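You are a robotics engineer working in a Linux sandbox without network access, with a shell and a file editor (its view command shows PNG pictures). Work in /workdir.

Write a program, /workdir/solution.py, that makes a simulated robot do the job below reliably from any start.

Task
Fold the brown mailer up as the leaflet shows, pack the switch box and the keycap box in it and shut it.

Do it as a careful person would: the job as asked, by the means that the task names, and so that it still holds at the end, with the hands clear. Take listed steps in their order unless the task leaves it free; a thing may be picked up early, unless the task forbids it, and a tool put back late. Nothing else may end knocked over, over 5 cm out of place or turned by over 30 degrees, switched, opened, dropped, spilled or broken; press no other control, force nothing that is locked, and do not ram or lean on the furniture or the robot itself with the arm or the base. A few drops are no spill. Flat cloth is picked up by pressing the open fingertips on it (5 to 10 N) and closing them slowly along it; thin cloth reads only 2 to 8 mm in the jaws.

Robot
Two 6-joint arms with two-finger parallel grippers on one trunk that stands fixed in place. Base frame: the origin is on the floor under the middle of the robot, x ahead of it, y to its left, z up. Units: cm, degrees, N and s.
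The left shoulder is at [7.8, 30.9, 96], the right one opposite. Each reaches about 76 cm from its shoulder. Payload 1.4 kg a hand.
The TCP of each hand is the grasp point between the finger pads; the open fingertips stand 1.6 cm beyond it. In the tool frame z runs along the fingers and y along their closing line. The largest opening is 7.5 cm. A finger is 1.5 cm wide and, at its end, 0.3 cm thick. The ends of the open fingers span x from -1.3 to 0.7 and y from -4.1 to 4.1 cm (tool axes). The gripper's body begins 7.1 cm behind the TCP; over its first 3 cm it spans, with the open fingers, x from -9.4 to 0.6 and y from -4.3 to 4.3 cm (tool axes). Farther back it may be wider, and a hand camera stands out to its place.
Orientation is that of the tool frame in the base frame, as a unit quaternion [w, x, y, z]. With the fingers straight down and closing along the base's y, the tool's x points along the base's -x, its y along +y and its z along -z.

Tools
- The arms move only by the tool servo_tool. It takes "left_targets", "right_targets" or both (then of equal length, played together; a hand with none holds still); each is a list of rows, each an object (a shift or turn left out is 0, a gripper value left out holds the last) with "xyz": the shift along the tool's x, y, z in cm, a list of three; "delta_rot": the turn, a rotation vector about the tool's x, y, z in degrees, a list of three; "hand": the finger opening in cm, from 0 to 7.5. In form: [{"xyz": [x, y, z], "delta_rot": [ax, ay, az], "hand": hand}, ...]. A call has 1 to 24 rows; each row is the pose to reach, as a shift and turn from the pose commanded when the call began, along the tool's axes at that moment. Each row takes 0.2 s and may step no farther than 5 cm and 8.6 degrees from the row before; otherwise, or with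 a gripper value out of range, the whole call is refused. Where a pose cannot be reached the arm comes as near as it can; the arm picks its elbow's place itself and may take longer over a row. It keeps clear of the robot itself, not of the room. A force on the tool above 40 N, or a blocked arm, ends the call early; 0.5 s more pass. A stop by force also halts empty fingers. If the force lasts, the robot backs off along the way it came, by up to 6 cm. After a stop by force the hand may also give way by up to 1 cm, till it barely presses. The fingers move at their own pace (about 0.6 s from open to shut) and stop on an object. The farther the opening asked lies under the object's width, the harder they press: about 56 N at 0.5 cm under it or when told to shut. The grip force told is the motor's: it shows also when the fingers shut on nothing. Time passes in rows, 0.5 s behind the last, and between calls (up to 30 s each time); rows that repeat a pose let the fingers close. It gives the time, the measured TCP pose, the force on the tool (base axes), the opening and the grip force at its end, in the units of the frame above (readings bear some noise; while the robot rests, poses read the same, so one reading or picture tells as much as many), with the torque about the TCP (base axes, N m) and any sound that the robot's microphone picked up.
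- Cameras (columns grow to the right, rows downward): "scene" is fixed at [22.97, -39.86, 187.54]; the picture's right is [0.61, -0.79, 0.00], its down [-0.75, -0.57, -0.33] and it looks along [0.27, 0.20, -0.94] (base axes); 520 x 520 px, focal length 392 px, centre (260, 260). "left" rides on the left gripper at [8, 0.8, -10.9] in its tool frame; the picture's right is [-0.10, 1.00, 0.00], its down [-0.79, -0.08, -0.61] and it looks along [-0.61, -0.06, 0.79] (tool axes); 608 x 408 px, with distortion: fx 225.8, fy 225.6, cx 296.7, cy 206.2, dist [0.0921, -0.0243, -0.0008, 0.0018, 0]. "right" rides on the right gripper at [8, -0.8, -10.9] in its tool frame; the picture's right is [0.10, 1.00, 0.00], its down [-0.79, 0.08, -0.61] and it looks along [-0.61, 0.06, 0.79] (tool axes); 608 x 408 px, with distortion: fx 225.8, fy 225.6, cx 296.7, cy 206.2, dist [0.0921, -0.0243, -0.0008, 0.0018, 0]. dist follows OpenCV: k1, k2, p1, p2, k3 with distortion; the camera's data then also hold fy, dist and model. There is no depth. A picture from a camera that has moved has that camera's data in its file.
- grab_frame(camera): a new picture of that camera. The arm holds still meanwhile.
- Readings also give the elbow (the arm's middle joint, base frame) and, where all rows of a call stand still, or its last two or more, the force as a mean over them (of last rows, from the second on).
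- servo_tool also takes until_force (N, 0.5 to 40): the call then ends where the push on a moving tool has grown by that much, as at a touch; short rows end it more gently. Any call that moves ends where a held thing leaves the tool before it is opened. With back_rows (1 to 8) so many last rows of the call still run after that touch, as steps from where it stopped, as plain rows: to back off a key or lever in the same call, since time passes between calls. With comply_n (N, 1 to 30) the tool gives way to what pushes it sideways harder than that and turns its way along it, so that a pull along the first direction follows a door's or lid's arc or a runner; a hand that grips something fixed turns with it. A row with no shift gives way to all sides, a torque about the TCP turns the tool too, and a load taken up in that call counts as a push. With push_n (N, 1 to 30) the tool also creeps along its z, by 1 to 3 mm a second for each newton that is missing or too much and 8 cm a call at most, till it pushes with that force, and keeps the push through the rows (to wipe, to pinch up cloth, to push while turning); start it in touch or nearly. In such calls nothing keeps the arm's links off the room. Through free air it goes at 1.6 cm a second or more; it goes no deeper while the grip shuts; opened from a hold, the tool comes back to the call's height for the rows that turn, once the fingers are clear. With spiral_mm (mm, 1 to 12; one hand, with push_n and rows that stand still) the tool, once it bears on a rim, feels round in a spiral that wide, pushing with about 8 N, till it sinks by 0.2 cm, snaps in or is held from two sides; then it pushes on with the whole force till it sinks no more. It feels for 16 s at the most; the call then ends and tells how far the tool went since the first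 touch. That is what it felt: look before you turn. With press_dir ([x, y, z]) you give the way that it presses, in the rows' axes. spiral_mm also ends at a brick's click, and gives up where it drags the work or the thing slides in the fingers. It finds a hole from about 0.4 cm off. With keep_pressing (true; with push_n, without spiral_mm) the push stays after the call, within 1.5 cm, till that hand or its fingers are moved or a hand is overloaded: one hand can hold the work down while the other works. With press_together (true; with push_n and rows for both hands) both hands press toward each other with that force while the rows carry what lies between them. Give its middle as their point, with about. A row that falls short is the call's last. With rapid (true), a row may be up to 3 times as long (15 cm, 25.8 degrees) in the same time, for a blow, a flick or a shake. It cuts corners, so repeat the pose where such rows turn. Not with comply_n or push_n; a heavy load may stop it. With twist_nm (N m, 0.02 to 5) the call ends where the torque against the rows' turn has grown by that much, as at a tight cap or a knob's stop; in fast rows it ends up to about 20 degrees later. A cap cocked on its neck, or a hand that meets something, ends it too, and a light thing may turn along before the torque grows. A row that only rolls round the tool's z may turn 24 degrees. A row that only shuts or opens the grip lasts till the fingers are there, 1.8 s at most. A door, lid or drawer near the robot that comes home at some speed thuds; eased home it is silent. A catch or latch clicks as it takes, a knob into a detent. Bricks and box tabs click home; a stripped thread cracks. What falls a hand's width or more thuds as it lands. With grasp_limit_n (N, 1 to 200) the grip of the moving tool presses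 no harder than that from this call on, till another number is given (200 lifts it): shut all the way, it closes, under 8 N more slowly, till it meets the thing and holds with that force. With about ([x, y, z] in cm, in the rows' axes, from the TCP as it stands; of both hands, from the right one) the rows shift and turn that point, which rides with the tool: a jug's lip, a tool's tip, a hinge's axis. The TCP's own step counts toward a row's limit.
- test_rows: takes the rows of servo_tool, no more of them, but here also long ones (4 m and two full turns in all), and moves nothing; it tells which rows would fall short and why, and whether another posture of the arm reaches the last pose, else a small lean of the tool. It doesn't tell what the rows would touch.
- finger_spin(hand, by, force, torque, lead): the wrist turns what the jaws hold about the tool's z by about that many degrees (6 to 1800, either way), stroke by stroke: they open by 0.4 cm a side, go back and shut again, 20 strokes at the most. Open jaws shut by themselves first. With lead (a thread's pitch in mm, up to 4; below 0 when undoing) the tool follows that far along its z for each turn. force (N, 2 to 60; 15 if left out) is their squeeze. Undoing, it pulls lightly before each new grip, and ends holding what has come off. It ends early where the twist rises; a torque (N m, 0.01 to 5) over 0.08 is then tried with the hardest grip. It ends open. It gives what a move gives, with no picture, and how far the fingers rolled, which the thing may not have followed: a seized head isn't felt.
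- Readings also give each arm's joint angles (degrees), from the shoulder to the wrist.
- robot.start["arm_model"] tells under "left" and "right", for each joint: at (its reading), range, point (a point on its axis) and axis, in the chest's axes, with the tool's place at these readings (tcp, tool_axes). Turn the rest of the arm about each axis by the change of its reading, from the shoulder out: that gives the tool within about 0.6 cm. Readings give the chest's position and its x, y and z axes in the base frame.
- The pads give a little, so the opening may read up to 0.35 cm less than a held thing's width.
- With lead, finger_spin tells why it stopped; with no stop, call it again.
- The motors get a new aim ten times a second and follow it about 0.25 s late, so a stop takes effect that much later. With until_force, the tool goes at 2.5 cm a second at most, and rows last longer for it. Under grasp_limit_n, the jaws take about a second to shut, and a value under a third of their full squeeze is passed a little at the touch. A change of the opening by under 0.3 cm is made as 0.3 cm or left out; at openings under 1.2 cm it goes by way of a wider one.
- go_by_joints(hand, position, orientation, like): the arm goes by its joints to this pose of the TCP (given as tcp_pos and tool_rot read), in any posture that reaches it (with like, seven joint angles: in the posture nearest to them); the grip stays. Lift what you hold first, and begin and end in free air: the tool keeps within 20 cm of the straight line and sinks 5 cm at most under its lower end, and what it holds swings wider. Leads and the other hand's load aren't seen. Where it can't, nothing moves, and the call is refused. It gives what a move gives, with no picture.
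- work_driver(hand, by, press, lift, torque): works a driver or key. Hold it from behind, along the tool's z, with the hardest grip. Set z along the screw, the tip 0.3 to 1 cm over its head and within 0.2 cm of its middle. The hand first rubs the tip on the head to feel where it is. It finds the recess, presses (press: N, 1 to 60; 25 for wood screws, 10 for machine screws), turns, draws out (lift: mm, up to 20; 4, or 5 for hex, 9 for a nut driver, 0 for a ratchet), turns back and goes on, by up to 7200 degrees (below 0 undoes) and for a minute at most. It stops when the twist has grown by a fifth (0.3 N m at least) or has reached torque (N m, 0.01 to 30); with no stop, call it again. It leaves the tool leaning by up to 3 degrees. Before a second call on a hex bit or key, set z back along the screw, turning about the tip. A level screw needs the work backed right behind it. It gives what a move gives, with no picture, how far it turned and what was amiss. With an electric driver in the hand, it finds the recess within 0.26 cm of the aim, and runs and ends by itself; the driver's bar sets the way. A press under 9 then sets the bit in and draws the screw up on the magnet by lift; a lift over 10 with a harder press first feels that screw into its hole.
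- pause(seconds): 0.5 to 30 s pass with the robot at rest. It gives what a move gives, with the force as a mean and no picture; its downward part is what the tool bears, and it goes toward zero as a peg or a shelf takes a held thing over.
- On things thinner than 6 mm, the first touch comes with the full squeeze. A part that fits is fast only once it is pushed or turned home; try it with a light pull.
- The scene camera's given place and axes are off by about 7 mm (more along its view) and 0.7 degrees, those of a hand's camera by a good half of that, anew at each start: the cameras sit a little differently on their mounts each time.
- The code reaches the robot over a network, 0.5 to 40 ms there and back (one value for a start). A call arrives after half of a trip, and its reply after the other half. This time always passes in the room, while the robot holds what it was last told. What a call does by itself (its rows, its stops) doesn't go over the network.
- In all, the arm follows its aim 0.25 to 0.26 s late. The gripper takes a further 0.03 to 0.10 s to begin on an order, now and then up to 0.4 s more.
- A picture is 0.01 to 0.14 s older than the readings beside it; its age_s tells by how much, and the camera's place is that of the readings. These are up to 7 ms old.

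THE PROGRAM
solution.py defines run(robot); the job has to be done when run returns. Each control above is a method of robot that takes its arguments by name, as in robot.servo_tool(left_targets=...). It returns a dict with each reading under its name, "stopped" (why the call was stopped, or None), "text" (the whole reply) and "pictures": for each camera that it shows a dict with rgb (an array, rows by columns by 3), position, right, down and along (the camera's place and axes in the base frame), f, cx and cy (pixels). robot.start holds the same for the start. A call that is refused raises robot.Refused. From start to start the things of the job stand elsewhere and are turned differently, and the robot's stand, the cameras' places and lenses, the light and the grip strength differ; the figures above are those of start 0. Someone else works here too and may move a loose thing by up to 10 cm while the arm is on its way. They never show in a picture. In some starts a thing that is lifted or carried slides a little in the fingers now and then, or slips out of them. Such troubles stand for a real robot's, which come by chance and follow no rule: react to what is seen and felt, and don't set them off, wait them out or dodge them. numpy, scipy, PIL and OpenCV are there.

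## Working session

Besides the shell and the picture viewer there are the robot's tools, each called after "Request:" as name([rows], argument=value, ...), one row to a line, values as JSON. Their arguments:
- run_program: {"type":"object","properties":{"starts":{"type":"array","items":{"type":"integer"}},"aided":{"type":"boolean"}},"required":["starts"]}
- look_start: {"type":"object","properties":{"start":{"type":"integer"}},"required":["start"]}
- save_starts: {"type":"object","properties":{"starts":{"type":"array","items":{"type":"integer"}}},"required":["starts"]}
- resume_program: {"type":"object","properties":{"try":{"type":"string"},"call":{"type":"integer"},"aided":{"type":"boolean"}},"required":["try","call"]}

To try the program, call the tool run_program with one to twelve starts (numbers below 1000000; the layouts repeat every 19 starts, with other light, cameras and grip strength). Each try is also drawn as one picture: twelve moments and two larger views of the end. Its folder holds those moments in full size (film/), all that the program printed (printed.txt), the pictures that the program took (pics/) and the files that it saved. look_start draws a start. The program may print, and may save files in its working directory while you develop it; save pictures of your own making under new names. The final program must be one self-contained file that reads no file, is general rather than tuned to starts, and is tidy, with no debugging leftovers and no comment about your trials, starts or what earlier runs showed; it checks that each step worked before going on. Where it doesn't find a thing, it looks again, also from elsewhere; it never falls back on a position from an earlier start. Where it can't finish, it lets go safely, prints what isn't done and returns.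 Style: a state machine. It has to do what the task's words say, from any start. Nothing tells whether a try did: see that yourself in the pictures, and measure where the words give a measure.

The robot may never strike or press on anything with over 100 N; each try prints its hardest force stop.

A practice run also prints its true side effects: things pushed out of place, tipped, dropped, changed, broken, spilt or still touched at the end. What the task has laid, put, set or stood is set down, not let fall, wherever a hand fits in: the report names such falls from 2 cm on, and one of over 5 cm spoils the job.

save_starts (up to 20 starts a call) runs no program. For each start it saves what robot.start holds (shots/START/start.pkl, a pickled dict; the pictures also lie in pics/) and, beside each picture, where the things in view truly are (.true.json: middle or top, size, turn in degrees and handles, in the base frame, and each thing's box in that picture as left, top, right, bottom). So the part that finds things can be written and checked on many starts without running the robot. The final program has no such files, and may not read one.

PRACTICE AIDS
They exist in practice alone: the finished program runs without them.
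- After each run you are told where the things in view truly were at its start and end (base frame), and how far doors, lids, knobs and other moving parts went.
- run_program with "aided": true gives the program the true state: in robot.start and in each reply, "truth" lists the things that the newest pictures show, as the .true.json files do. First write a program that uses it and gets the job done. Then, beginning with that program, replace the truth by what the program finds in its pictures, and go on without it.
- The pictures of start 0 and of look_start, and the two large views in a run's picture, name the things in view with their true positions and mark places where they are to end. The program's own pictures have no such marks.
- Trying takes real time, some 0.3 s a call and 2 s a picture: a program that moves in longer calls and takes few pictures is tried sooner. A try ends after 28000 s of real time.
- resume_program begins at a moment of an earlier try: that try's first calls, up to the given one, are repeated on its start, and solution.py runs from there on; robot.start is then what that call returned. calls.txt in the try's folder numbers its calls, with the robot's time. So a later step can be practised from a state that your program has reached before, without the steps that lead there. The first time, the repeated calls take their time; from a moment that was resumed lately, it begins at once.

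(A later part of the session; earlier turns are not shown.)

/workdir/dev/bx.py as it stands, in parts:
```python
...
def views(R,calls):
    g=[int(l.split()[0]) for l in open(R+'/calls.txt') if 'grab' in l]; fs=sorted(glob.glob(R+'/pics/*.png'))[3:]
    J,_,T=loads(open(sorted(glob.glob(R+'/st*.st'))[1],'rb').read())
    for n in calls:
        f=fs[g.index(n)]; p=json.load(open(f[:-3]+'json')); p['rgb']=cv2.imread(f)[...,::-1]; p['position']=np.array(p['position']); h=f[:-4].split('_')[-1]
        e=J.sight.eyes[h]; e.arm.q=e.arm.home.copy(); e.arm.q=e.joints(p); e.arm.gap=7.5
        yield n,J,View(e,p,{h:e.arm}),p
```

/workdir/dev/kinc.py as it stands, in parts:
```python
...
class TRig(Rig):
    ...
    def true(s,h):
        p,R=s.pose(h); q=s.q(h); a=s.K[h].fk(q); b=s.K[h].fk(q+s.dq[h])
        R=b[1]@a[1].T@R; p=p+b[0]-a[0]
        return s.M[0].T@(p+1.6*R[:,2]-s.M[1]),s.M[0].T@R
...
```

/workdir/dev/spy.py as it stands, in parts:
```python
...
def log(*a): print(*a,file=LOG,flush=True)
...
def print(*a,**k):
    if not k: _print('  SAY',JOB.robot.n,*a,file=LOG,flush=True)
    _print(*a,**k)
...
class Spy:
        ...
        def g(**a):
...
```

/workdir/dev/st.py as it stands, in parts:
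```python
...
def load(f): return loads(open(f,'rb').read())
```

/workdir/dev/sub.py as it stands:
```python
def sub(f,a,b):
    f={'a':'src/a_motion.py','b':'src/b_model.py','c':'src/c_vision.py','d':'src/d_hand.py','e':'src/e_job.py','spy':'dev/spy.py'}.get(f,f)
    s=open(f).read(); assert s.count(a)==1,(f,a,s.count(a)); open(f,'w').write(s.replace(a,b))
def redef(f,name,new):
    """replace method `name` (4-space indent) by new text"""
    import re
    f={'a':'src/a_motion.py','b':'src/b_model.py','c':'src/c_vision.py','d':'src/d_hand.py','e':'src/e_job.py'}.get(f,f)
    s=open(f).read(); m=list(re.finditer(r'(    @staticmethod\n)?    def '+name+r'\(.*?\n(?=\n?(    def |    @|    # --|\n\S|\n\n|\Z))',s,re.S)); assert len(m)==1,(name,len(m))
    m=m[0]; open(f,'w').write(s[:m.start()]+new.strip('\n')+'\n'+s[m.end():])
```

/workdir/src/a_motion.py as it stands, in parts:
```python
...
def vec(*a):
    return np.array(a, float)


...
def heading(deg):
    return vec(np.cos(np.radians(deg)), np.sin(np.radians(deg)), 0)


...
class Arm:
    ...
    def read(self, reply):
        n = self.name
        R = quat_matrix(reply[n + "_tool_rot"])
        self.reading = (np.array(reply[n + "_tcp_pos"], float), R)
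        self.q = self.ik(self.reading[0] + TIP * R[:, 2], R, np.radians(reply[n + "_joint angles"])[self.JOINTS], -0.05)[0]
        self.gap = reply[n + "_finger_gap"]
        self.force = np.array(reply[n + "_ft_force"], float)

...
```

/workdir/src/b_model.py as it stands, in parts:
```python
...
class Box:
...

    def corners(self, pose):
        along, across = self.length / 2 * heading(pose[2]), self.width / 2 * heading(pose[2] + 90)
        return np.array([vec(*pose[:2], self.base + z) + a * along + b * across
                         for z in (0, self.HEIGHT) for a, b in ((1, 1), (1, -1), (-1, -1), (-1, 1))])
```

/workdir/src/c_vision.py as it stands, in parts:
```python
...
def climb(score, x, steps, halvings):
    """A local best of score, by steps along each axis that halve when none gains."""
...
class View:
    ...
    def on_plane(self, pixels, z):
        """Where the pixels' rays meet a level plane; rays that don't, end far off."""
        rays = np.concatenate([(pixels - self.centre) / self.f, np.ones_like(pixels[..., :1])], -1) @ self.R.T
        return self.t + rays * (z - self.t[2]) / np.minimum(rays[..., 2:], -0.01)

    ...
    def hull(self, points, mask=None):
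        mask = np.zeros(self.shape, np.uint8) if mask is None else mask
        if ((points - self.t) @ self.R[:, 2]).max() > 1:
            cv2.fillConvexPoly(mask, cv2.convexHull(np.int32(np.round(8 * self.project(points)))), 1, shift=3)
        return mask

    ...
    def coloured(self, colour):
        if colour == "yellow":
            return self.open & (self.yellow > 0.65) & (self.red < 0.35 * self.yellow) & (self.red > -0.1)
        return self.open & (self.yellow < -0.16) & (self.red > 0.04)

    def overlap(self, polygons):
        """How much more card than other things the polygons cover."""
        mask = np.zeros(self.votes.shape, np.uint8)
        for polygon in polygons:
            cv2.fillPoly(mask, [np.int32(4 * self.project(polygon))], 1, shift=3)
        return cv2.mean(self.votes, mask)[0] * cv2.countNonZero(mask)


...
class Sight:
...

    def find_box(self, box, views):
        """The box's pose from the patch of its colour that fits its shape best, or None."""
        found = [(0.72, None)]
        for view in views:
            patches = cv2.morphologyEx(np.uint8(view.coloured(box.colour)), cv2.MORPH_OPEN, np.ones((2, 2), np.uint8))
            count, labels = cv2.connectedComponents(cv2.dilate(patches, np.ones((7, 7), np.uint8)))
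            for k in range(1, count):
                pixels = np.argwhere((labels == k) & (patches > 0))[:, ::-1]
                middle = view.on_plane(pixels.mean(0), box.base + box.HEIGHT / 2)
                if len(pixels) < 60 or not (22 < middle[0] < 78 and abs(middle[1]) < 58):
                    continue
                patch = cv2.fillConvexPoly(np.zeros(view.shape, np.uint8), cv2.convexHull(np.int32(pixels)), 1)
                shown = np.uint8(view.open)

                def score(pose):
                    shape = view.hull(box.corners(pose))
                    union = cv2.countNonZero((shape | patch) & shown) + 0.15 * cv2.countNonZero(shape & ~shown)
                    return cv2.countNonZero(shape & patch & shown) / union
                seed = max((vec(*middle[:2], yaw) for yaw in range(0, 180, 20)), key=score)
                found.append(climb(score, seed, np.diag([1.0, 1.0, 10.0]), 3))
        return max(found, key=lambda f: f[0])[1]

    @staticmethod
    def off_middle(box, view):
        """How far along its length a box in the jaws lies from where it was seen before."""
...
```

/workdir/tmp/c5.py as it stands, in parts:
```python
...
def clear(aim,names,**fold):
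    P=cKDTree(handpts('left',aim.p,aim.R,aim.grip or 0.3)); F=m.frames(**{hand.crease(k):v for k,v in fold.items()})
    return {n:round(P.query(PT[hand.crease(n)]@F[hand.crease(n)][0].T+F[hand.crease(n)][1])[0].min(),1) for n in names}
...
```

```bash
cd /workdir && cat dev/mk dev/sub.py dev/lg dev/tr dev/bx.py tmp/t.py; cat dev/spy.py; ls
```

```text
#!/bin/bash
# mk CHEAT UNTIL [statefile] [experiment]
cd /workdir; cat src/[a-z]_*.py dev/spy.py $4 > solution.py
python3 - "$@" >> solution.py <<'P'
import sys
a=sys.argv[1:]+['']*3
print('CHEAT=',int(a[0] or 0)); print('UNTIL=',repr(a[1])); print('STATE=',open(a[2],'rb').read() if a[2] else None)
P
python3 -m py_compile solution.py
def sub(f,a,b):
    f={'a':'src/a_motion.py','b':'src/b_model.py','c':'src/c_vision.py','d':'src/d_hand.py','e':'src/e_job.py','spy':'dev/spy.py'}.get(f,f)
    s=open(f).read(); assert s.count(a)==1,(f,a,s.count(a)); open(f,'w').write(s.replace(a,b))
def redef(f,name,new):
    """replace method `name` (4-space indent) by new text"""
    import re
    f={'a':'src/a_motion.py','b':'src/b_model.py','c':'src/c_vision.py','d':'src/d_hand.py','e':'src/e_job.py'}.get(f,f)
    s=open(f).read(); m=list(re.finditer(r'(    @staticmethod\n)?    def '+name+r'\(.*?\n(?=\n?(    def |    @|    # --|\n\S|\n\n|\Z))',s,re.S)); assert len(m)==1,(name,len(m))
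    m=m[0]; open(f,'w').write(s[:m.start()]+new.strip('\n')+'\n'+s[m.end():])
#!/usr/bin/env python3
# lg PREFIX : one compact line per run
import sys,glob,re
for R in sorted(glob.glob(f'/workdir/runs/{sys.argv[1]}*')):
    o=[];L=open(R+'/log.txt').read().split('\n')
    for l in L:
        if l.startswith('=='):
            m=re.match(r'== (\w+) ?(\d)? ?call (\d+)',l); o.append(''.join(w[:2] for w in m[1].split('_'))+(m[2] or '')+'@'+m[3])
        elif 'SAY' in l: o.append('<'+l.split(None,1)[1][:70]+'>')
        elif l.startswith(('END','FAIL')): o.append(l[:200])
        elif re.match(r'  look.* d[-0-9.,]+!',l):
            m=re.match(r'  look (\d+) \w+ (q\S+) (d\S+)',l)
            if not o[-1].startswith('!'+m[1]): o.append('!'+m[1]+m[2]+m[3][:-1])
    print(R[14:],' '.join(o)[:int((sys.argv+[900])[2])])
#!/bin/bash
# tr RUN FROM TO : compact trace
cd /workdir; R=$(ls -d runs/*$1* | tail -1); awk -v a=${2:-0} -v b=${3:-9999} '$1>=a&&$1<=b' $R/trace.txt | grep -v -E "go_b" | sed -E 's/ f\([^)]*\)//g; s/ +/ /g; s/-0\.0/0/g; s/0\.0/0/g' | awk '{m=""; for(i=1;i<=NF;i++) if($i~/^M/){m=$i; if(m==p) $i=""; p=m} print}' | sed -E 's/ +/ /g' | grep -v -E "grab $" | cut -c1-130
# bx.py RUN... : all box candidates in the run's hand pictures
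import sys,glob,json,re
exec(open('/workdir/solution.py').read().replace("LOG=open('log.txt','w')","LOG=None").split('import pickle,io')[0])
import pickle,io
CLS=dict(Job=Job,Rig=Rig,Arm=Arm,Aim=Aim,Hand=Hand,Sight=Sight,Eye=Eye,View=View,Mailer=Mailer,Box=Box)
def loads(b):
    u=pickle.Unpickler(io.BytesIO(b)); u.persistent_load=lambda k: None if k=='robot' else CLS[k]; return u.load()
def views(R,calls):
    g=[int(l.split()[0]) for l in open(R+'/calls.txt') if 'grab' in l]; fs=sorted(glob.glob(R+'/pics/*.png'))[3:]
    J,_,T=loads(open(sorted(glob.glob(R+'/st*.st'))[1],'rb').read())
    for n in calls:
        f=fs[g.index(n)]; p=json.load(open(f[:-3]+'json')); p['rgb']=cv2.imread(f)[...,::-1]; p['position']=np.array(p['position']); h=f[:-4].split('_')[-1]
        e=J.sight.eyes[h]; e.arm.q=e.arm.home.copy(); e.arm.q=e.joints(p); e.arm.gap=7.5
        yield n,J,View(e,p,{h:e.arm}),p
exec(open('dev/bx.py').read())
import inspect
_climb=climb; C=[]
def climb(*a):
    r=_climb(*a); C.append(r); return r
for R in sorted(glob.glob('runs/107_*')):
    L=[l.split() for l in open(R+'/log.txt') if l.startswith('  box') and int(l.split()[1])>30]
    o=[]
    for (n,J,v,p),l in zip(views(R,[int(l[1]) for l in L]),L):
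        C.clear(); J.sight.find_box(J.boxes[l[2]=='key'],[v]); C.sort(key=lambda c:-c[0])
        if R.endswith('24') and n in(49,52,55,377,380): o.append(f"{n}:"+'/'.join(f"{s:.2f}@{q[0]:.0f},{q[1]:.0f}" for s,q in C[:3])); cv2.imwrite(f'tmp/v{n}.png',p['rgb'][...,::-1])
        elif not R.endswith('24'): o.append('/'.join(f"{s*100:.0f}" for s,q in C[:2] if s>.5))
    print(R[9:],*o)


import pickle,io,traceback,copy,time,sys
LOG=open('log.txt','w')
def log(*a): print(*a,file=LOG,flush=True)
_print=print
def print(*a,**k):
    if not k: _print('  SAY',JOB.robot.n,*a,file=LOG,flush=True)
    _print(*a,**k)
np.set_printoptions(suppress=True,linewidth=200,precision=1)
TN={'front wall':'front','back wall':'back','lid':'lid','tuck flap':'flap'}
for _s,_t in (('left','+'),('right','-')):
    TN.update({f'{_s} outer wall':'outer'+_t,f'{_s} wall top':'top'+_t,f'{_s} inner wall':'inner'+_t,f'{_s} front ear':'front_ear'+_t,f'{_s} back ear':'back_ear'+_t,f'{_s} lid wing':'wing'+_t})
AB={'front':'F','back':'B','lid':'L','flap':'T'}
for _t in '+-': AB.update({'outer'+_t:'o'+_t,'top'+_t:'t'+_t,'inner'+_t:'i'+_t,'front_ear'+_t:'fe'+_t,'back_ear'+_t:'be'+_t,'wing'+_t:'w'+_t})
def fm(v): return ','.join('%.1f'%x for x in v)
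class Spy:
    def __init__(s,r,n=0):
        s.r=r; s.n=n; s.start=r.start; s.Refused=r.Refused; s.T={}; s.note(r.start); s.shown={}; s.pics=[]; s.trace=open('trace.txt','w')
    def note(s,r):
        for t in r.get('truth') or []: s.T[t['name']]=t
        if r.get('truth'): s.fresh={t['name'] for t in r['truth']}
    def folds(s): return {TN[n[13:]]:t['now'] for n,t in s.T.items() if n[13:] in TN and n in s.fresh}
    def pose(s):
        t=s.T['brown mailer']; return vec(*t['centre'][:2],wrap(t['yaw']+90))
    def tsum(s,full=False):
        t=s.T.get('brown mailer')
        if not t: return ''
        o=f"M{t['centre'][0]},{t['centre'][1]},{wrap(t['yaw']+90):.0f}"+(f" t{t['tilt']}" if t['tilt'] else '')
        for k,v in sorted(s.folds().items()):
            if abs(v-s.shown.get(k,0))>1.6 or full and abs(v)>1.6 and k[:3] not in('top',): o+=f" {AB[k]}={v:.0f}"; s.shown[k]=v
        return o
    def __getattr__(s,k):
        f=getattr(s.r,k)
        def g(**a):
            s.n+=1; r=f(**a); s.note(r)
            if k=='grab_frame': s.pics.append((s.n,a['camera']))
            odd=[l[:150] for l in r['text'].split('\n') if not l.startswith(('left_','right_','time_s','chest','left joints allow','right joints allow','stops so far','taken','grasp limit','The grip')) and l]
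            if odd: log('  call',s.n,odd)
            fr=sys._getframe(1); nm=[]
            while fr:
                if isinstance(fr.f_locals.get('self'),Job) and fr.f_code.co_name in Job.__dict__ and fr.f_code.co_name not in('step','run'): nm.append(f'{fr.f_code.co_name}:{fr.f_lineno}')
                fr=fr.f_back
            o=''
            if k=='servo_tool':
                for h in JOB.hands:
                    if h.name+'_targets' in a:
                        arm=copy.copy(h.arm); arm.read(r); p=h.local(arm.pose()).p
                        o+=f" {h.name[0]}({fm(p)}) e({fm(p-h.here().p)}) g{arm.gap:.2f}"
                        if FORCE:
                            Jm=arm.fk(arm.q)[2][:3]; w=1/(arm.STIFFNESS*arm.PLAY)
                            ff=np.linalg.lstsq(Jm.T*w[:,None],w*arm.STIFFNESS*(arm.q_goal-arm.q+arm.effort),rcond=None)[0]+arm.goal.force
                            o+=f" f({fm(h.local(Aim(p,np.eye(3),0,ff)).force)})"
            print(s.n,nm[0] if nm else '',k[:4] if k!='servo_tool' else '',o,s.tsum(),file=s.trace,flush=True)
            if k=='pause' and PEEK: peek('pause')
            return r
        return g
PEEK=0; FORCE=0
_correct=Arm.correct
def correct(a):
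    log('  corr',a.name[0],JOB.robot.n,'e',' '.join('%.2f'%x for x in np.degrees(a.q_goal-a.q)),'lead',fm(a.lead)); _correct(a)
if 0: Arm.correct=correct
def peek(tag,*cams):
    for c in cams or ('scene',): JOB.robot.grab_frame(camera=c)
    log('  peek',JOB.robot.n,tag,JOB.robot.tsum(True))
CLS=dict(Job=Job,Rig=Rig,Arm=Arm,Aim=Aim,Hand=Hand,Sight=Sight,Eye=Eye,View=View,Mailer=Mailer,Box=Box)
def dumps(o):
    b=io.BytesIO(); p=pickle.Pickler(b); p.persistent_id=lambda x: 'robot' if isinstance(x,Spy) else x.__name__ if isinstance(x,type) and x.__name__ in CLS else None
    p.dump(o); return b.getvalue()
def loads(b,robot=None):
    u=pickle.Unpickler(io.BytesIO(b)); u.persistent_load=lambda k: robot if k=='robot' else CLS[k]; return u.load()
_track=Sight.track
def track(S,m,views,slack):
    spy=JOB.robot; rec=dumps(dict(m=m,slack=slack,eyes=S.eyes,pics=spy.pics[-len(views):],pose=spy.T and spy.pose()+getattr(S,"OFF",0),fold=spy.folds(),state=JOB.state)); t0=time.time()
    q=_track(S,m,views,slack); o=f"  look {spy.n} {''.join(v.eye.arm.name[0] for v in views)} q{q:.2f}"
    if spy.T:
        open(f'look{spy.n:03d}.pk','wb').write(rec)
        d=m.pose-spy.pose()-getattr(S,'OFF',0); d[2]=wrap(d[2]); bad=np.abs(d/(.8,.8,3)).max()>1; o+=f" d{fm(d)}"+'!'*int(bad)
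        if bad and CHEAT: m.pose=spy.pose()+getattr(S,'OFF',0)
        for c,v in spy.folds().items():
            e=m.fold[c]-v
            if abs(e)>5: o+=f" {AB[c]}{m.fold[c]:.0f}/{v:.0f}"+'!'*int(abs(e)>9)
            if abs(e)>9 and CHEAT: m.fold[c]=v; m.doubt.setdefault(c,5)
        if CHEAT: q=max(q,.9)
    else: o+=' '+fm(m.pose)+''.join(f' {AB[c]}{m.fold[c]:.0f}' for c in m.doubt if m.doubt[c]>2)
    log(o); return q
Sight.track=track
_find=Sight.find_box
def find(S,box,views):
    p=_find(S,box,views); t=JOB.robot.T.get(box.name)
    log('  box',JOB.robot.n,box.name[:3],None if p is None else fm(p) if not t else 'd'+fm([*(p[:2]-t['centre'][:2]),(p[2]-t['yaw']+90)%180-90])); return p
Sight.find_box=find
_off=Sight.off_middle
def off(box,view):
    o=_off(box,view); log('  held',JOB.robot.n,box.name[:3],o); return o
Sight.off_middle=staticmethod(off)
_fit=Sight.fit
def fit(S,m,views,*a,**k):
    q=_fit(S,m,views,*a,**k)
    if k.get('learn'):
        if JOB.robot.T: S.OFF=m.pose-JOB.robot.pose(); S.OFF[2]=wrap(S.OFF[2]); log('  off',fm(S.OFF))
        log('  calib',len(views),'q%.2f'%q,'pose',fm(m.pose),'sway',fm(10*np.percentile([np.linalg.norm(v.eye.pose(v.q)[1]-v.t) for v in views],[50,100])),'mm',fm(np.percentile([np.degrees(np.linalg.norm(log_rot(v.eye.pose(v.q)[0]@v.R.T))) for v in views],[50,100])),'deg')
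        log('   ',*[fm(np.degrees(e.arm.offset))+' mount '+fm(e.error[:3]*10) for e in S.eyes.values()])
    elif k.get('sway',1)>5 and q<.75: log('  weak',JOB.robot.n,round(q,2))
    return q
Sight.fit=fit
_step=Job.step
def step(J):
    spy=J.robot; log('==',*J.state,'call',spy.n,'t%.0f'%J.rig.reply['time_s'],spy.tsum(True))
    if J.state[0]!='calibrate': open(f'st{spy.n:03d}.st','wb').write(dumps((J,spy.n,spy.T)))
    if J.state[0]==UNTIL: J.state=None; return
    _step(J)
Job.step=step
def run(robot):
    global JOB
    spy=Spy(robot)
    if STATE:
        JOB,spy.n,T=loads(STATE,spy); spy.T={**T,**spy.T}; JOB.rig.reply=robot.start; [(h.__dict__.setdefault('box',None),h.arm.__dict__.setdefault('slack',False)) for h in JOB.hands]; [(b.__dict__.setdefault('astray',False),b.__dict__.setdefault('lean',22)) for b in JOB.boxes]; JOB.__dict__.setdefault('flap_set',JOB.mailer.fold['flap']>65)
    else: JOB=Job(spy)
    try: globals().get('XP',Job.run)(JOB); log('END',spy.n,spy.tsum(True),*[f"{b.name[:3]} {fm(spy.T[b.name]['centre'])}" for b in JOB.boxes if b.name in spy.T])
    except Exception as e:
        log('FAIL',spy.n,type(e).__name__,str(e)[:150],[f'{f.name}:{f.lineno}' for f in traceback.extract_tb(e.__traceback__)[4:]],spy.tsum(True))
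        for c in ('left','right','scene'): robot.grab_frame(camera=c)
__pycache__
dev
log.txt
pics
runs
shots
solution.py
src
src_bak_0540
src_bak_0615
start0
tmp
```

```bash
cd /workdir && dev/lg 107_start33 1500; dev/tr 107_start33 205 345 | cut -c1-120; tail -n 12 runs/107_start33/printed.txt
```

```text
107_start33 su@0 ca@3 clta@30 pl@48 lifr@60 fofr@84 foba@102 foea0@138 foea1@168 fosi1@200 fosi1@238 fosi0@252 fosi0@285 <286 fold_side: right hand out of reach, approached as far as the arm c> re@286 fosi0@297 <307 fold_side: right hand out of reach, approached as far as the arm c> re@307 fosi0@316 pa0@348 pa1@388 befl@442 sefl@469 bewi1@483 sqwi1@493 bewi0@513 sqwi0@530 sh@550 !586q0.16d6.0,0.4,-2.9 <586 shut: the mailer isn't to be seen> re@586 !594q0.30d6.3,0.6,-2.6 sh@595 !609q0.85d0.4,-1.2,0.2 !612q0.79d0.2,-2.0,-1.6 !640q0.02d6.9,-11.4,-80.2 <640 shut: the mailer isn't to be seen> re@640 !648q0.04d6.7,-13.2,-72.6 sh@649 !662q0.83d0.4,-0.9,-0.5 <682 shut: stopped in row 1 (left hand): the arm was blocked; the comma> re@682 !690q0.74d0.2,-1.2,-0.9 sh@691 !695q0.79d0.4,-1.8,-1.8 !698q0.72d0.5,-2.3,-2.4 <717 shut: stopped in row 1 (left hand): the arm was blocked (hand on s> re@717 !725q0.62d0.3,-1.6,-0.5 sh@726 <727 Not done: the mailer isn't shut> END 727 M43.4,0.6,7 w+=100 w-=100 swi 44.3,0.7,75.1 key 44.3,1.3,76.8
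205 approach:935 r(0.1,23.9,13.2) e(0.1,-0.1,0.2) g00 M47.2,0.2,1
207 look:911 grab M47.1,0.2,1
208 roll_side:1373 l(-5.7,5.4,5.1) e(-0.4,0.3,-0.3) g0.23 M46.5,0.3,2 t9 F=82 o+=4
209 roll_side:1373 l(-5.5,5.4,5.3) e(-0.2,0.3,-0.1) g0.23 M46.7,0.1,2 t10 B=84 t+=2
210 roll_side:1373 l(-5.1,5.1,5.5) e(0.2,0,0.1) g0.23 M47.2,-0.1,2 t11 F=79
211 roll_side:1373 l(-5.4,5.0,5.3) e(-0.1,-0.1,-0.1) g0.23 M46.9,-0.1,2 t11
212 roll_side:1374 r(-0.2,23.0,3.2) e(-0.2,-0.3,-0.1) g00 t11
213 roll_side:1374 r(-0.3,23.2,3.3) e(-0.3,-0.1,0) g00 t11
214 roll_side:1374 r(0.2,23.3,3.2) e(0.2,0,-0.1) g00 M46.9,-0.1,1 t11
215 roll_side:1375 r(0.1,19.2,1.3) e(0.1,0,0) g00 t11
216 roll_side:1376 l(-5.7,4.5,3.0) e(-0.1,0,-0.1) g0.23 M47.1,-0.1,2 F=82 i-=6 o+=1 o-=11 t-=7
217 roll_side:1377 r(0.3,9.0,10.7) e(0,-0.4,0.2) g00 o-=87
218 roll_side:1378 l(-5.3,4.7,3.0) e(0,0.2,-0.1) g0.23 F=86
219 roll_side:1379 r(0.2,8.8,2.4) e(-0.1,0.4,0) g4.06 fe-=89 i-=74 t-=86
220 latch:1400 r(0.4,8.7,2.4) e(-0.4,0.2,-0.2) g1.08 i-=108 o-=90 t-=70
221 latch:1401 r(0.3,8.6,0.9) e(-0.5,0.1,0.1) g1.18 
222 latch:1401 l(-5.1,4.6,3.2) e(0.2,0.1,0) g0.23 r(0.5,8.7,0.9) e(-0.3,0.2,-0.1) g1.18 M47.2,-0.1,2
223 latch:1401 l(-5.2,4.7,3.0) e(0.2,0.2,-0.1) g0.23 r(0.5,8.5,0.9) e(-0.3,0,-0.2) g1.04 M47.3,0,2
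224 latch:1402 r(0.7,8.4,1.2) e(-0.1,-0.1,-0.2) g2.54 M47.2,0,2 i-=102
225 latch:1400 r(0.8,8.6,2.7) e(0,0.1,0.1) g0.86 i-=111
226 latch:1401 r(0.6,8.5,2.2) e(-0.2,0,1.4) g0.86 
227 latch:1402 r(0.6,8.6,1.3) e(-0.2,0.1,-0.1) g2.46 i-=100 t-=72
228 latch:1400 r(0.7,8.5,2.3) e(-0.1,0,-0.3) g1.05 i-=109 t-=70
229 latch:1401 r(0.5,8.5,0.7) e(-0.3,0,-0.1) g1.08 
230 latch:1402 r(0.7,8.7,1.2) e(-0.1,0.2,-0.2) g2.50 i-=106
231 latch:1400 r(0.9,8.6,2.5) e(0.1,0.1,-0.1) g1.01 i-=110
232 latch:1401 r(0.3,8.6,0.6) e(-0.5,0.1,-0.2) g0.99 i-=101 t-=79
233 latch:1402 r(0.5,9.0,1.1) e(-0.3,0.5,-0.3) g2.50 
234 latch:1406 r(1.0,8.6,7.8) e(0.2,0.1,0) g2.99 
235 latch:1407 r(0.2,8.3,7.8) e(0.2,0,0) g0.59 
236 latch:1408 r(-0.4,8.4,6.2) e(-0.4,0.1,-0.4) g0.59 
237 latch:1409 r(0.1,8.3,8.6) e(0.1,0,0.1) g0.59 
238 latch:1410 r(-3.9,16.0,14.1) e(0.1,0,0.1) g00 
239 steady:1337 l(-5.2,4.8,3.0) e(0.2,0.3,-0.1) g0.23 
240 right_back:1356 r(13.3,12.6,17.2) e(-0.4,0.3,0.5) g00 
241 right_back:1357 r(4.2,5.6,18.2) e(0.8,0.3,0.7) g00 t3 B=91 F=90 L=7 t-=77
242 right_back:1358 r(10.6,12.5,17.6) e(0,0.2,0.1) g00 F=87 L=1
243 approach:935 r(0.1,24.1,13.0) e(0.1,0.1,0) g00 
246 gather_side:1388 r(-2.2,9.8,9.2) e(0.2,-0.1,0.1) g7.47 
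247 gather_side:1388 r(-2.2,9.8,9.1) e(0.1,-0.1,0) g7.47 
248 gather_side:1389 r(0.3,6.3,7.0) e(0.3,0,0.2) g7.49 B=89
249 gather_side:1390 r(-1.0,8.0,1.9) e(-1.0,0.4,-1.0) g2.79 M47.3,0.1,2 B=87 i-=103 t-=76
250 latch:1400 r(0.7,8.5,2.2) e(-0.1,0,-0.4) g1.01 
251 latch:1401 r(0.1,8.5,0.6) e(-0.7,0,-0.2) g1.01 i-=100 t-=80
252 latch:1402 r(0.4,9.0,1.1) e(-0.4,0.5,-0.3) g2.51 t1
253 let_go:950 l(-5.5,11.4,10.7) e(0.2,0,0.1) g2.54 fe+=95
254 fold_side:1422 r(0.9,8.4,1.6) e(0.2,-0.2,0.3) g2.02 M47.3,-0.1,2
255 fold_side:1423 r(0.8,8.4,1.3) e(0.1,-0.2,0.3) g0.85 M47.3,0.1,2
256 approach:935 l(0,24.1,12.9) e(0,0.1,-0.1) g00 
259 roll_side:1373 r(0.4,8.9,2.5) e(-0.3,0.1,-0.2) g0.85 M46.8,0,2 t7
260 roll_side:1373 r(0.6,8.9,2.6) e(-0.1,0.1,-0.1) g0.85 M47.0,0,2 t8
261 roll_side:1374 l(0.1,23.5,3.1) e(0.1,0.2,-0.2) g00 M47.1,0,2 t8
262 roll_side:1374 l(0,23.3,3.3) e(0,0,0) g00 t8
263 roll_side:1375 l(-0.2,19.3,1.3) e(-0.2,0.1,0) g00 t8
264 roll_side:1376 r(0.8,8.5,1.3) e(0.1,0,0.3) g0.85 M47.5,0.1,2 i+=5 o+=11 t+=6
265 roll_side:1377 l(0.2,9.2,10.5) e(-0.1,-0.2,0.1) g00 be+=89 o+=84
266 roll_side:1378 r(0.8,8.6,1.3) e(0.1,0,0.3) g0.85 
267 roll_side:1379 l(1.0,8.2,2.8) e(0.7,-0.2,0.5) g4.06 M47.5,0.2,2 fe+=89 i+=65 o+=88 t+=85
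268 latch:1400 l(1.0,8.5,2.8) e(0.2,0,0.2) g1.07 M47.6,0.1,2 i+=108 o+=90 t+=70
269 latch:1400 l(1.0,8.5,2.7) e(0.2,0,0.1) g1.07 r(0.8,8.5,1.3) e(0.1,-0.1,0.3) g0.85 
270 latch:1401 l(0.9,8.4,1.2) e(0.1,-0.1,0.4) g1.10 
271 latch:1402 l(0.6,8.6,1.0) e(-0.2,0.1,-0.4) g2.51 i+=104
272 latch:1400 l(0.9,8.4,2.5) e(0.1,-0.1,-0.1) g0.86 i+=111
273 latch:1401 l(0.7,8.5,2.0) e(-0.1,0,1.2) g0.85 
274 latch:1402 l(0.6,8.5,1.5) e(-0.2,0,0.1) g2.46 i+=99 t+=72
275 latch:1400 l(0.8,8.4,2.6) e(0,-0.1,0) g1.05 i+=108 t+=70
276 latch:1401 l(0.6,8.4,0.7) e(-0.2,-0.1,-0.1) g1.07 
277 latch:1402 l(0.8,8.4,1.3) e(0,-0.1,-0.1) g2.48 i+=103 t+=67
278 latch:1400 l(0.7,8.4,2.6) e(-0.1,-0.1,0) g0.85 i+=112
279 latch:1401 l(0.6,8.5,2.1) e(-0.2,0,1.3) g0.85 
280 latch:1402 l(0.5,8.4,1.3) e(-0.3,-0.1,-0.1) g2.44 M47.6,0.2,2 i+=99 t+=71
281 latch:1406 l(0.7,8.3,7.6) e(-0.1,-0.2,-0.2) g2.95 be+=87 i+=66 o+=52 t+=46
282 latch:1407 l(0.2,8.3,7.8) e(0.2,0,0) g0.51 
283 latch:1408 l(-0.5,8.4,6.0) e(-0.5,0.1,-0.6) g0.51 i+=72 t+=49
284 latch:1409 l(0.1,8.2,8.7) e(0.1,-0.1,0.2) g0.51 i+=66 t+=46
285 latch:1410 l(-3.9,16.1,13.9) e(0.1,0.1,-0.1) g00 
286 fold_side:1422 r(1.0,8.5,1.4) e(0.3,-0.1,0.1) g2.05 M47.7,0.3,2 t-=78
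287 let_go:950 l(-8.3,19.3,22.5) e(-0.1,0.2,0) g00 
288 withdraw:1690 l(-8.3,19.3,22.5) e(-0.1,0.2,-0.1) g00 
289 let_go:950 r(-6.3,9.0,7.7) e(-1.4,0.6,-1.8) g4.36 M46.8,0.1,-2
290 withdraw:1690 r(-6.3,8.7,17.9) e(-1.3,0.4,-1.6) g4.36 
291 park:943 l(-11.4,35.3,22.1) e(0.2,0.1,0.1) g7.47 r(-15.6,35.2,20.3) e(-1.6,0.5,-1.7) g7.50 
292 overlook:959 l(-12.3,17.2,28.9) e(-0.1,0,-0.1) g7.47 r(-14.6,17.0,27.1) e(-1.2,0.2,-1.9) g7.50 
297 park:943 l(-13.9,34.6,22.2) e(-0.3,0.2,0.2) g7.47 r(-11.0,35.6,22.2) e(0.3,0,0.2) g7.50 
298 park:943 l(-13.9,34.7,22.2) e(-0.3,0.2,0.2) g7.47 
299 approach:935 r(-6.1,8.6,11.8) e(-0.1,0.1,-0.2) g3.16 
302 hold_side:1523 r(-3.7,8.8,7.9) e(-0.2,0.3,-0.1) g3.16 
303 hold_side:1523 r(-3.1,8.3,8.4) e(0.4,-0.2,0.4) g3.16 
304 hold_side:1523 r(-3.5,8.2,8.0) e(0,-0.3,0) g3.16 
305 hold_side:1523 r(-3.5,8.4,7.8) e(0,-0.1,-0.2) g3.16 
306 hold_side:1525 r(-2.0,8.1,4.3) e(0.2,-0.4,0.1) g0.87 M46.9,0.6,-2
307 fold_side:1422 r(-2.0,8.1,4.5) e(-2.7,-0.4,3.2) g1.98 
308 let_go:950 r(-10.4,8.9,9.4) e(-0.9,0.7,-1.8) g4.26 M44.6,-0.4,-7
309 withdraw:1690 r(-10.3,8.8,18.4) e(-0.8,0.6,-1.6) g4.26 
310 park:943 l(-13.7,34.7,22.1) e(-0.3,0.2,0.1) g7.47 r(-12.1,36.3,20.1) e(-0.8,0.8,-1.9) g7.47 
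311 overlook:959 l(-13.0,16.6,28.8) e(-0.2,0.1,-0.2) g7.47 r(-12.5,18.4,26.9) e(-0.7,0.9,-2.1) g7.47 
316 park:943 l(-14.8,33.7,22.1) e(0,0,0.1) g7.47 r(-5.6,35.7,21.9) e(0,0,-0.1) g7.47 
317 park:943 l(-14.8,33.7,22.1) e(0,0,0.1) g7.47 
318 approach:935 r(-6.0,8.5,12.0) e(0,0,0) g3.26 
321 hold_side:1523 r(-3.4,8.6,7.8) e(0.1,0.1,-0.2) g3.26 
322 hold_side:1523 r(-3.7,8.7,7.7) e(-0.2,0.2,-0.3) g3.26 
323 hold_side:1523 r(-3.5,8.4,8.0) e(0,-0.1,0) g3.26 
324 hold_side:1525 r(-2.2,8.7,4.0) e(0,0.2,-0.2) g0.86 M44.5,-0.3,-8
325 fold_side:1422 r(0.7,8.5,1.2) e(0,-0.1,-0.1) g1.96 M44.3,-0.3,-8 t-=76
326 fold_side:1423 r(0.6,8.5,1.1) e(-0.1,0,0.1) g0.85 M44.3,-0.1,-8 i-=104
327 approach:935 l(0.3,23.9,13.1) e(0.3,-0.1,0.1) g00 
330 gather_side:1388 l(-2.1,12.6,7.3) e(0.3,0.2,0.2) g7.47 o+=50
331 gather_side:1388 l(-2.2,12.4,7.1) e(0.1,0.1,0) g7.47 
332 gather_side:1389 l(0.2,6.4,6.8) e(0.2,0.1,0.1) g7.47 be+=90 o+=90
333 gather_side:1390 l(-0.2,7.4,2.6) e(-0.2,-0.2,-0.3) g2.81 M44.3,-0.3,-8 i+=89 o+=88 t+=67
334 latch:1400 l(0.4,8.4,2.3) e(-0.4,-0.1,-0.3) g1.03 M44.4,-0.3,-8 i+=109 o+=90 t+=69
335 latch:1401 l(0.3,8.4,0.5) e(-0.5,-0.1,-0.3) g1.07 M44.4,-0.2,-8
336 latch:1402 l(0.6,8.9,1.0) e(-0.2,0.4,-0.4) g2.47 M44.4,-0.3,-8
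337 latch:1400 l(1.0,8.6,2.4) e(0.2,0.1,-0.2) g0.97 M44.5,-0.1,-8 t1
338 latch:1401 l(0.1,8.6,0.5) e(-0.7,0.1,-0.3) g0.96 M44.4,-0.1,-7 i+=102 t+=78
339 latch:1402 l(0.6,9.0,1.1) e(-0.2,0.5,-0.3) g2.46 M44.4,-0.2,-8
340 latch:1400 l(1.0,8.5,2.8) e(0.2,0,0.2) g1.07 M44.5,-0.1,-8 t+=76
341 latch:1401 l(-0.1,8.6,0.5) e(-0.9,0.1,-0.3) g1.07 M44.5,-0.1,-7 t+=78
342 latch:1402 l(0.5,8.9,1.2) e(-0.3,0.4,-0.2) g2.46 M44.5,-0.1,-8
343 latch:1400 l(1.0,8.5,2.8) e(0.2,0,0.2) g0.95 
344 latch:1401 l(0.6,8.6,0.5) e(-0.2,0.1,-0.3) g0.95 i+=100 t+=80
345 latch:1402 l(0.8,9.0,1.1) e(0,0.5,-0.3) g2.44 
fold_side: right hand out of reach, approached as far as the arm can: row 1 (row 1: the arm can't take that pose from this posture; short by 0.0 cm and 3.0 degrees)
fold_side: right hand out of reach, approached as far as the arm can: row 1 (row 1: the arm can't take that pose from this posture; short by 0.0 cm and 4.0 degrees)
shut: the mailer isn't to be seen
shut: the mailer isn't to be seen
shut: stopped in row 1 (left hand): the arm was blocked; the commanded pose is now the measured one
shut: stopped in row 1 (left hand): the arm was blocked (hand on something outside); the commanded pose is now the measured one
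Not done: the mailer isn't shut
```

```bash
cd /workdir && ls tmp/v*.png; python3 -c "
import cv2,numpy as np
a=[cv2.imread(f'tmp/v{n}.png')[::-1,::-1] for n in (49,52,55,377)]
cv2.imwrite('tmp/a.png',np.vstack([np.hstack(a[:2]),np.hstack(a[2:])]))"; python3 - <<'P'
import json,glob
for s in range(19):
    T={}
    for f in glob.glob(f'/workdir/shots/{s}/pics/*.true.json')+glob.glob(f'/workdir/shots/{s}/*.true.json'):
        d=json.load(open(f)); d=d if isinstance(d,list) else d.get('things',d)
        for t in d: T[t['name']]=t
    if s==0: print([k for k in T if not k.startswith('brown mailer')])
    print(s,*[f"{k[:6]}({t['centre'][0]:.0f},{t['centre'][1]:.0f})" for k,t in T.items() if 'centre' in t and any(w in k for w in('box','pot','caddy'))])
P
```

```text
tmp/v377.png
tmp/v380.png
tmp/v49.png
tmp/v52.png
tmp/v55.png
['switch box', 'keycap box', 'screen spray', 'air blower', 'red lens brush', 'putty pot', 'lens fluid bottle', 'swab tube', 'folded teal t-shirt', 'folded black t-shirt', 'cleaning caddy']
0 switch(48,21) keycap(46,-34) putty (48,43) cleani(48,48)
1 switch(42,42) keycap(43,-14)
2 switch(38,38) keycap(45,-16) putty (48,63) cleani(48,68)
3 switch(32,27) keycap(37,-29)
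4 switch(50,26) keycap(44,-29) putty (52,48)
5 switch(40,18) keycap(38,-35)
6 switch(39,28) keycap(40,-26) putty (48,53)
7 switch(39,36) keycap(37,-21)
8 switch(53,27) keycap(52,-29) putty (52,48)
9 switch(40,37) keycap(40,-12)
10 switch(45,25) keycap(45,-25) putty (52,48)
11 switch(51,26) keycap(49,-31) putty (52,48)
12 switch(53,37) keycap(53,-15) putty (52,58) cleani(53,63)
13 switch(49,27) keycap(48,-30)
14 switch(42,24) keycap(36,-26)
15 switch(42,38) keycap(40,-20)
16 switch(34,26) keycap(32,-25)
17 switch(38,32) keycap(44,-21)
18 switch(43,23) keycap(44,-29) putty (52,48) cleani(53,53)
```

View /workdir/tmp/a.png

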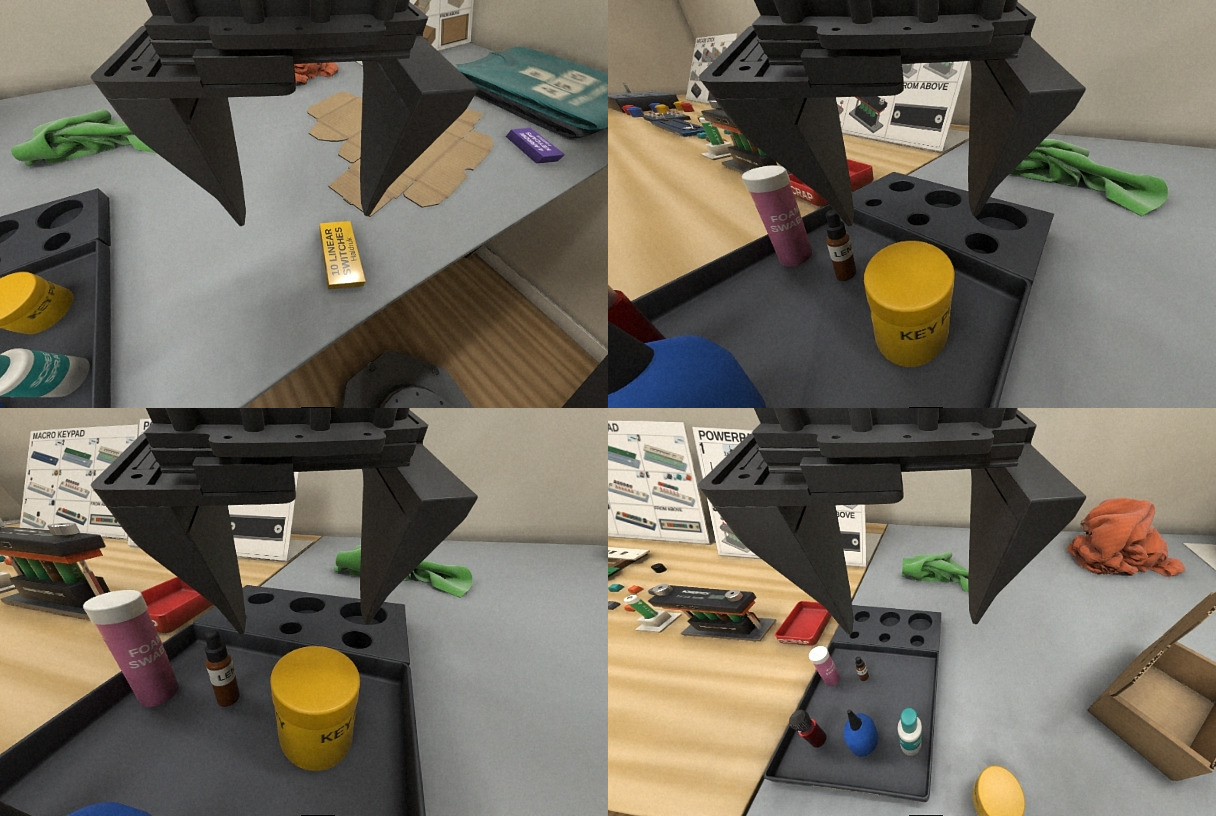

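```bash
cd /workdir && dev/mk 0 "" && cat > tmp/t2.py <<'P'
exec(open('dev/bx.py').read())
out=[]
for R,ns in (('runs/107_start24',(49,)),):
  for n,J,v,p in views(R,ns):
    m=v.coloured('yellow'); print(v.eye.grey)
    ys,xs=np.nonzero(m[100:200,230:330]); 
    sl=(slice(105,200),slice(225,320))
    out+= [np.dstack([m*255,v.open*128,m*255]).astype(np.uint8)[sl], cv2.applyColorMap(np.uint8(np.clip(v.yellow*128,0,255)),2)[sl], cv2.applyColorMap(np.uint8(np.clip(128+v.red*256,0,255)),2)[sl], p['rgb'][...,::-1][sl]]
cv2.imwrite('tmp/a.png',cv2.resize(np.hstack(out),None,fx=3,fy=3,interpolation=0))
P
python3 tmp/t2.py; grep -n "box " runs/107_start24/log.txt | head; python3 tmp/t.py
```

```text
[-0.0137799   0.01508791]
6:  box 30 swi d-0.7,1.0,-0.2
7:  box 30 key d0.1,-0.2,0.8
9:  box 32 swi d-0.8,0.6,-1.5
10:  box 35 swi d-0.7,0.4,-0.2
11:  SAY 38 clear_table: the switch box isn't in the jaws
15:  box 49 swi d11.9,34.8,64.0
16:  box 52 swi d11.7,34.6,47.8
17:  box 55 swi d12.0,34.3,40.2
61:  box 323 swi None
62:  box 325 swi None
start24 49:0.87@49,46/0.51@38,8/0.05@34,10 52:0.76@48,45 55:0.78@49,45 377:0.72@31,29 380:0.79@34,33
start25 94/85 96/62 94 96 94/85 95/67 95 94 94 85
start29 93/84 96 97 98 93/86 94/71 95 97 97 88
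start30 92/83 82 93/82 76 95 93 95 86
start31 98 97 96 80 94 96 97 85
start32 92/83 97 92/80 96/57 95 95 96 84
start33 95/80 97 96/78 96/70 95 97 97 86
start36 95 98 92/84 94 94 97 98 87
start37 92/85 96 97 97 92 97/70 94 94 97 88
start47 96 96 92 96 94 96 96 86
```

View /workdir/tmp/a.png

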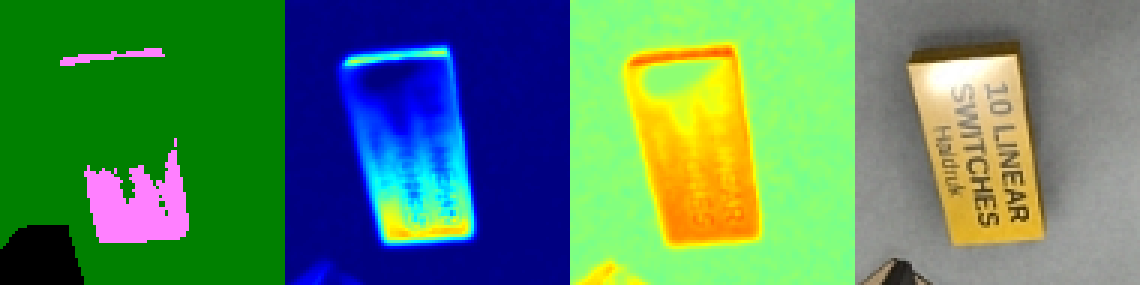

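```bash
cd /workdir && cp -r src src_bak_0710 && cat > tmp/e.py <<'P'
exec(open('dev/sub.py').read())
sub('c','''    def overlap(self, polygons):''','''    def patches(self, colour):
        """The pixels of each patch of a colour, with the glare that washes out a glossy face."""
        small = np.ones((2, 2), np.uint8)
        plain = cv2.morphologyEx(np.uint8(self.coloured(colour)), cv2.MORPH_OPEN, small)
        pale = (self.yellow < -0.09) & (self.red > 0.02) if colour == "purple" else (self.yellow > 0.35) & (self.red < 0.45 * self.yellow)
        washed = cv2.morphologyEx(np.uint8(self.open & ((self.light > 0.33) | pale & (self.light > 0))), cv2.MORPH_OPEN, small)
        for mask in (plain, plain | washed):
            count, labels = cv2.connectedComponents(cv2.dilate(mask, np.ones((7, 7), np.uint8)))
            for k in np.flatnonzero(np.bincount(labels[plain > 0], minlength=count) >= 60):
                yield np.argwhere((labels == k) & (mask > 0))[:, ::-1]

    def overlap(self, polygons):''')
redef('c','find_box','''
    def find_box(self, box, views):
        """The box's pose from the patch of its colour that fits its shape best and lies on the table or on card, or None."""
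        found = [(0.72, None)]
        for view in views:
            shown, ground = np.uint8(view.open), view.table | (view.card > 0.5)
            for pixels in view.patches(box.colour):
                middle = view.on_plane(pixels.mean(0), box.base + box.HEIGHT / 2)
                if not (22 < middle[0] < 78 and abs(middle[1]) < 58):
                    continue
                patch = cv2.fillConvexPoly(np.zeros(view.shape, np.uint8), cv2.convexHull(np.int32(pixels)), 1)

                def score(pose):
                    shape = view.hull(box.corners(pose))
                    union = cv2.countNonZero((shape | patch) & shown) + 0.15 * cv2.countNonZero(shape & ~shown)
                    return cv2.countNonZero(shape & patch & shown) / union
                seed = max((vec(*middle[:2], yaw) for yaw in range(0, 180, 20)), key=score)
                fit, pose = climb(score, seed, np.diag([1.0, 1.0, 10.0]), 3)
                around = (view.hull(box.corners(pose, 2.5)) & ~view.hull(box.corners(pose, 0.7)) & shown) > 0
                RING.append((fit, ground[around].mean(), pose))
                if ground[around].sum() > 0.55 * around.sum():
                    found.append((fit, pose))
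        return max(found, key=lambda f: f[0])[1]
''')
sub('b','''    def corners(self, pose):
        along, across = self.length / 2 * heading(pose[2]), self.width / 2 * heading(pose[2] + 90)''','''    def corners(self, pose, margin=0.0):
        along, across = (self.length / 2 + margin) * heading(pose[2]), (self.width / 2 + margin) * heading(pose[2] + 90)''')
P
python3 tmp/e.py; dev/mk 0 ""; cat > tmp/t.py <<'P'
exec(open('dev/bx.py').read())
RING=[]
for R in sorted(glob.glob('runs/107_*')+glob.glob('runs/106_*')):
    L=[l.split() for l in open(R+'/log.txt') if l.startswith('  box') and int(l.split()[1])>30]
    o=[]
    held=0
    for (n,J,v,p),l in zip(views(R,[int(l[1]) for l in L]),L):
        b=J.boxes[l[2]=='key']
        RING.clear(); J.sight.find_box(b,[v]); G=[]
        for s,r,q in sorted(RING,key=lambda c:-c[0]):
            if s>.65 and all(np.linalg.norm(q[:2]-g[2][:2])>5 for g in G): G.append((s,r,q))
        o.append(l[2][0]+'/'.join(f"{s*100:.0f}r{r*10:.0f}" for s,r,q in G))
    print(R[9:],*o)
P
python3 tmp/t.py
```

```text
start1 k97r10 k97r8 k95r7 s96r10 s98r10 s68r10 s94r10 k96r10 k97r8 k96r8 k87r9
start15 s97r10 s96r10 s90r10 s96r10 s93r10 k95r10 k98r10 k94r9 s96r10 s98r10 s96r10 s95r10 k97r10 k97r9 k93r8 k86r9
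start3 k95r10 k97r10 k95r10 k97r10 k97r9 s96r10/85r1 s97r10/66r1 s96r10 s s96r10/85r1 s97r10 s95r10 s93r10 k95r10 k97r10 k70r9 k85r9
start4 s97r10/84r1 s97r10/80r0 s93r10/84r1 s98r10/78r0 s87r10/69r0 k97r10 k96r10 k95r8 s97r10/80r1 s98r10 s95r10 s94r10 k96r10 k95r8 k97r7 k88r9
start7 k95r10 k97r10 k97r9 s96r10 s97r10 s95r10 s93r10 k97r10 k97r10 k92r9 k88r9
start8 s97r10/82r1 s98r10 s95r10 k96r10 k97r9 k93r9 s97r10/81r1 s96r10 s94r10 s95r10 k95r10 k97r9 k95r8 k87r8
start24 s96r10/88r1 s98r10 s93r10/87r2 s76r0 s78r0 s s s s s s81r10 s s s s s s s82r10 s s s s s s s80r10 s79r8 s75r9 s79r10 k97r10 k97r10 k k96r10 k98r10
start25 s96r10/85r1 s96r10 k95r10 k96r10 s96r10/85r1 s95r10/67r2 s95r10 k94r10 k94r9 k85r9
start29 s96r10/84r1 s97r10 k97r10 k98r9 s96r10/86r2 s95r10/71r2 s95r10 k97r10 k97r7 k88r9
start30 s97r10/83r1 s82r10 s95r10/82r1 s76r10 s95r10 k93r10 k95r10 k86r8
start31 k98r10 k97r10 s96r10 s96r10 s94r10 k96r9 k97r7 k86r9
start32 s95r10/83r1 s97r10 s94r10/80r1 s97r10 s95r10 k95r10 k96r9 k84r9
start33 s97r10/80r1 s97r10 s96r10/78r2 s96r10/70r1 s95r10 k97r10 k97r10 k86r9
start36 k95r10 k98r9 s96r10/84r2 s96r10 s94r10 k97r10 k98r9 k87r9
start37 s96r10/85r2 s98r10 k97r10 k97r9 s96r10 s99r10/70r2 s94r10 k95r10 k97r9 k88r8
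start47 k96r10 k98r9 s96r10 s96r10 s94r10 k96r10 k97r10 k86r9
```

```bash
cd /workdir && cat > tmp/t2.py <<'P'
exec(open('dev/bx.py').read())
RING=[];out=[]
for R,ks in (('runs/106_start1',(5,)),('runs/107_start30',(1,3)),('runs/106_start3',(8,15)),('runs/106_start4',(4,))):
  L=[l.split() for l in open(R+'/log.txt') if l.startswith('  box') and int(l.split()[1])>30]; L=[L[k] for k in ks]
  for (n,J,v,p),l in zip(views(R,[int(l[1]) for l in L]),L):
    b=J.boxes[l[2]=='key']; im=p['rgb'][...,::-1].copy(); m=np.zeros(v.shape,np.uint8)
    for px in v.patches(b.colour): m[px[:,1],px[:,0]]=1
    cv2.drawContours(im,cv2.findContours(m,cv2.RETR_LIST,cv2.CHAIN_APPROX_NONE)[0],-1,(0,0,255),1)
    cv2.drawContours(im,cv2.findContours(np.uint8(v.open),cv2.RETR_LIST,cv2.CHAIN_APPROX_NONE)[0],-1,(0,255,0),1)
    out.append(im[::-1,::-1][100:,100:-100]); print(R,l)
cv2.imwrite('tmp/a.png',np.vstack([np.hstack(out[:3]),np.hstack(out[3:6])]))
P
python3 tmp/t2.py
```

```text
runs/106_start1 ['box', '269', 'swi', 'd-0.1,1.3,14.8']
runs/107_start30 ['box', '35', 'swi', 'd-0.5,0.1,-1.0']
runs/107_start30 ['box', '272', 'swi', 'd-0.7,0.2,-1.0']
runs/106_start3 ['box', '390', 'swi', 'None']
runs/106_start3 ['box', '455', 'key', 'None']
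runs/106_start4 ['box', '59', 'swi', 'd1.0,-3.4,-22.0']
```

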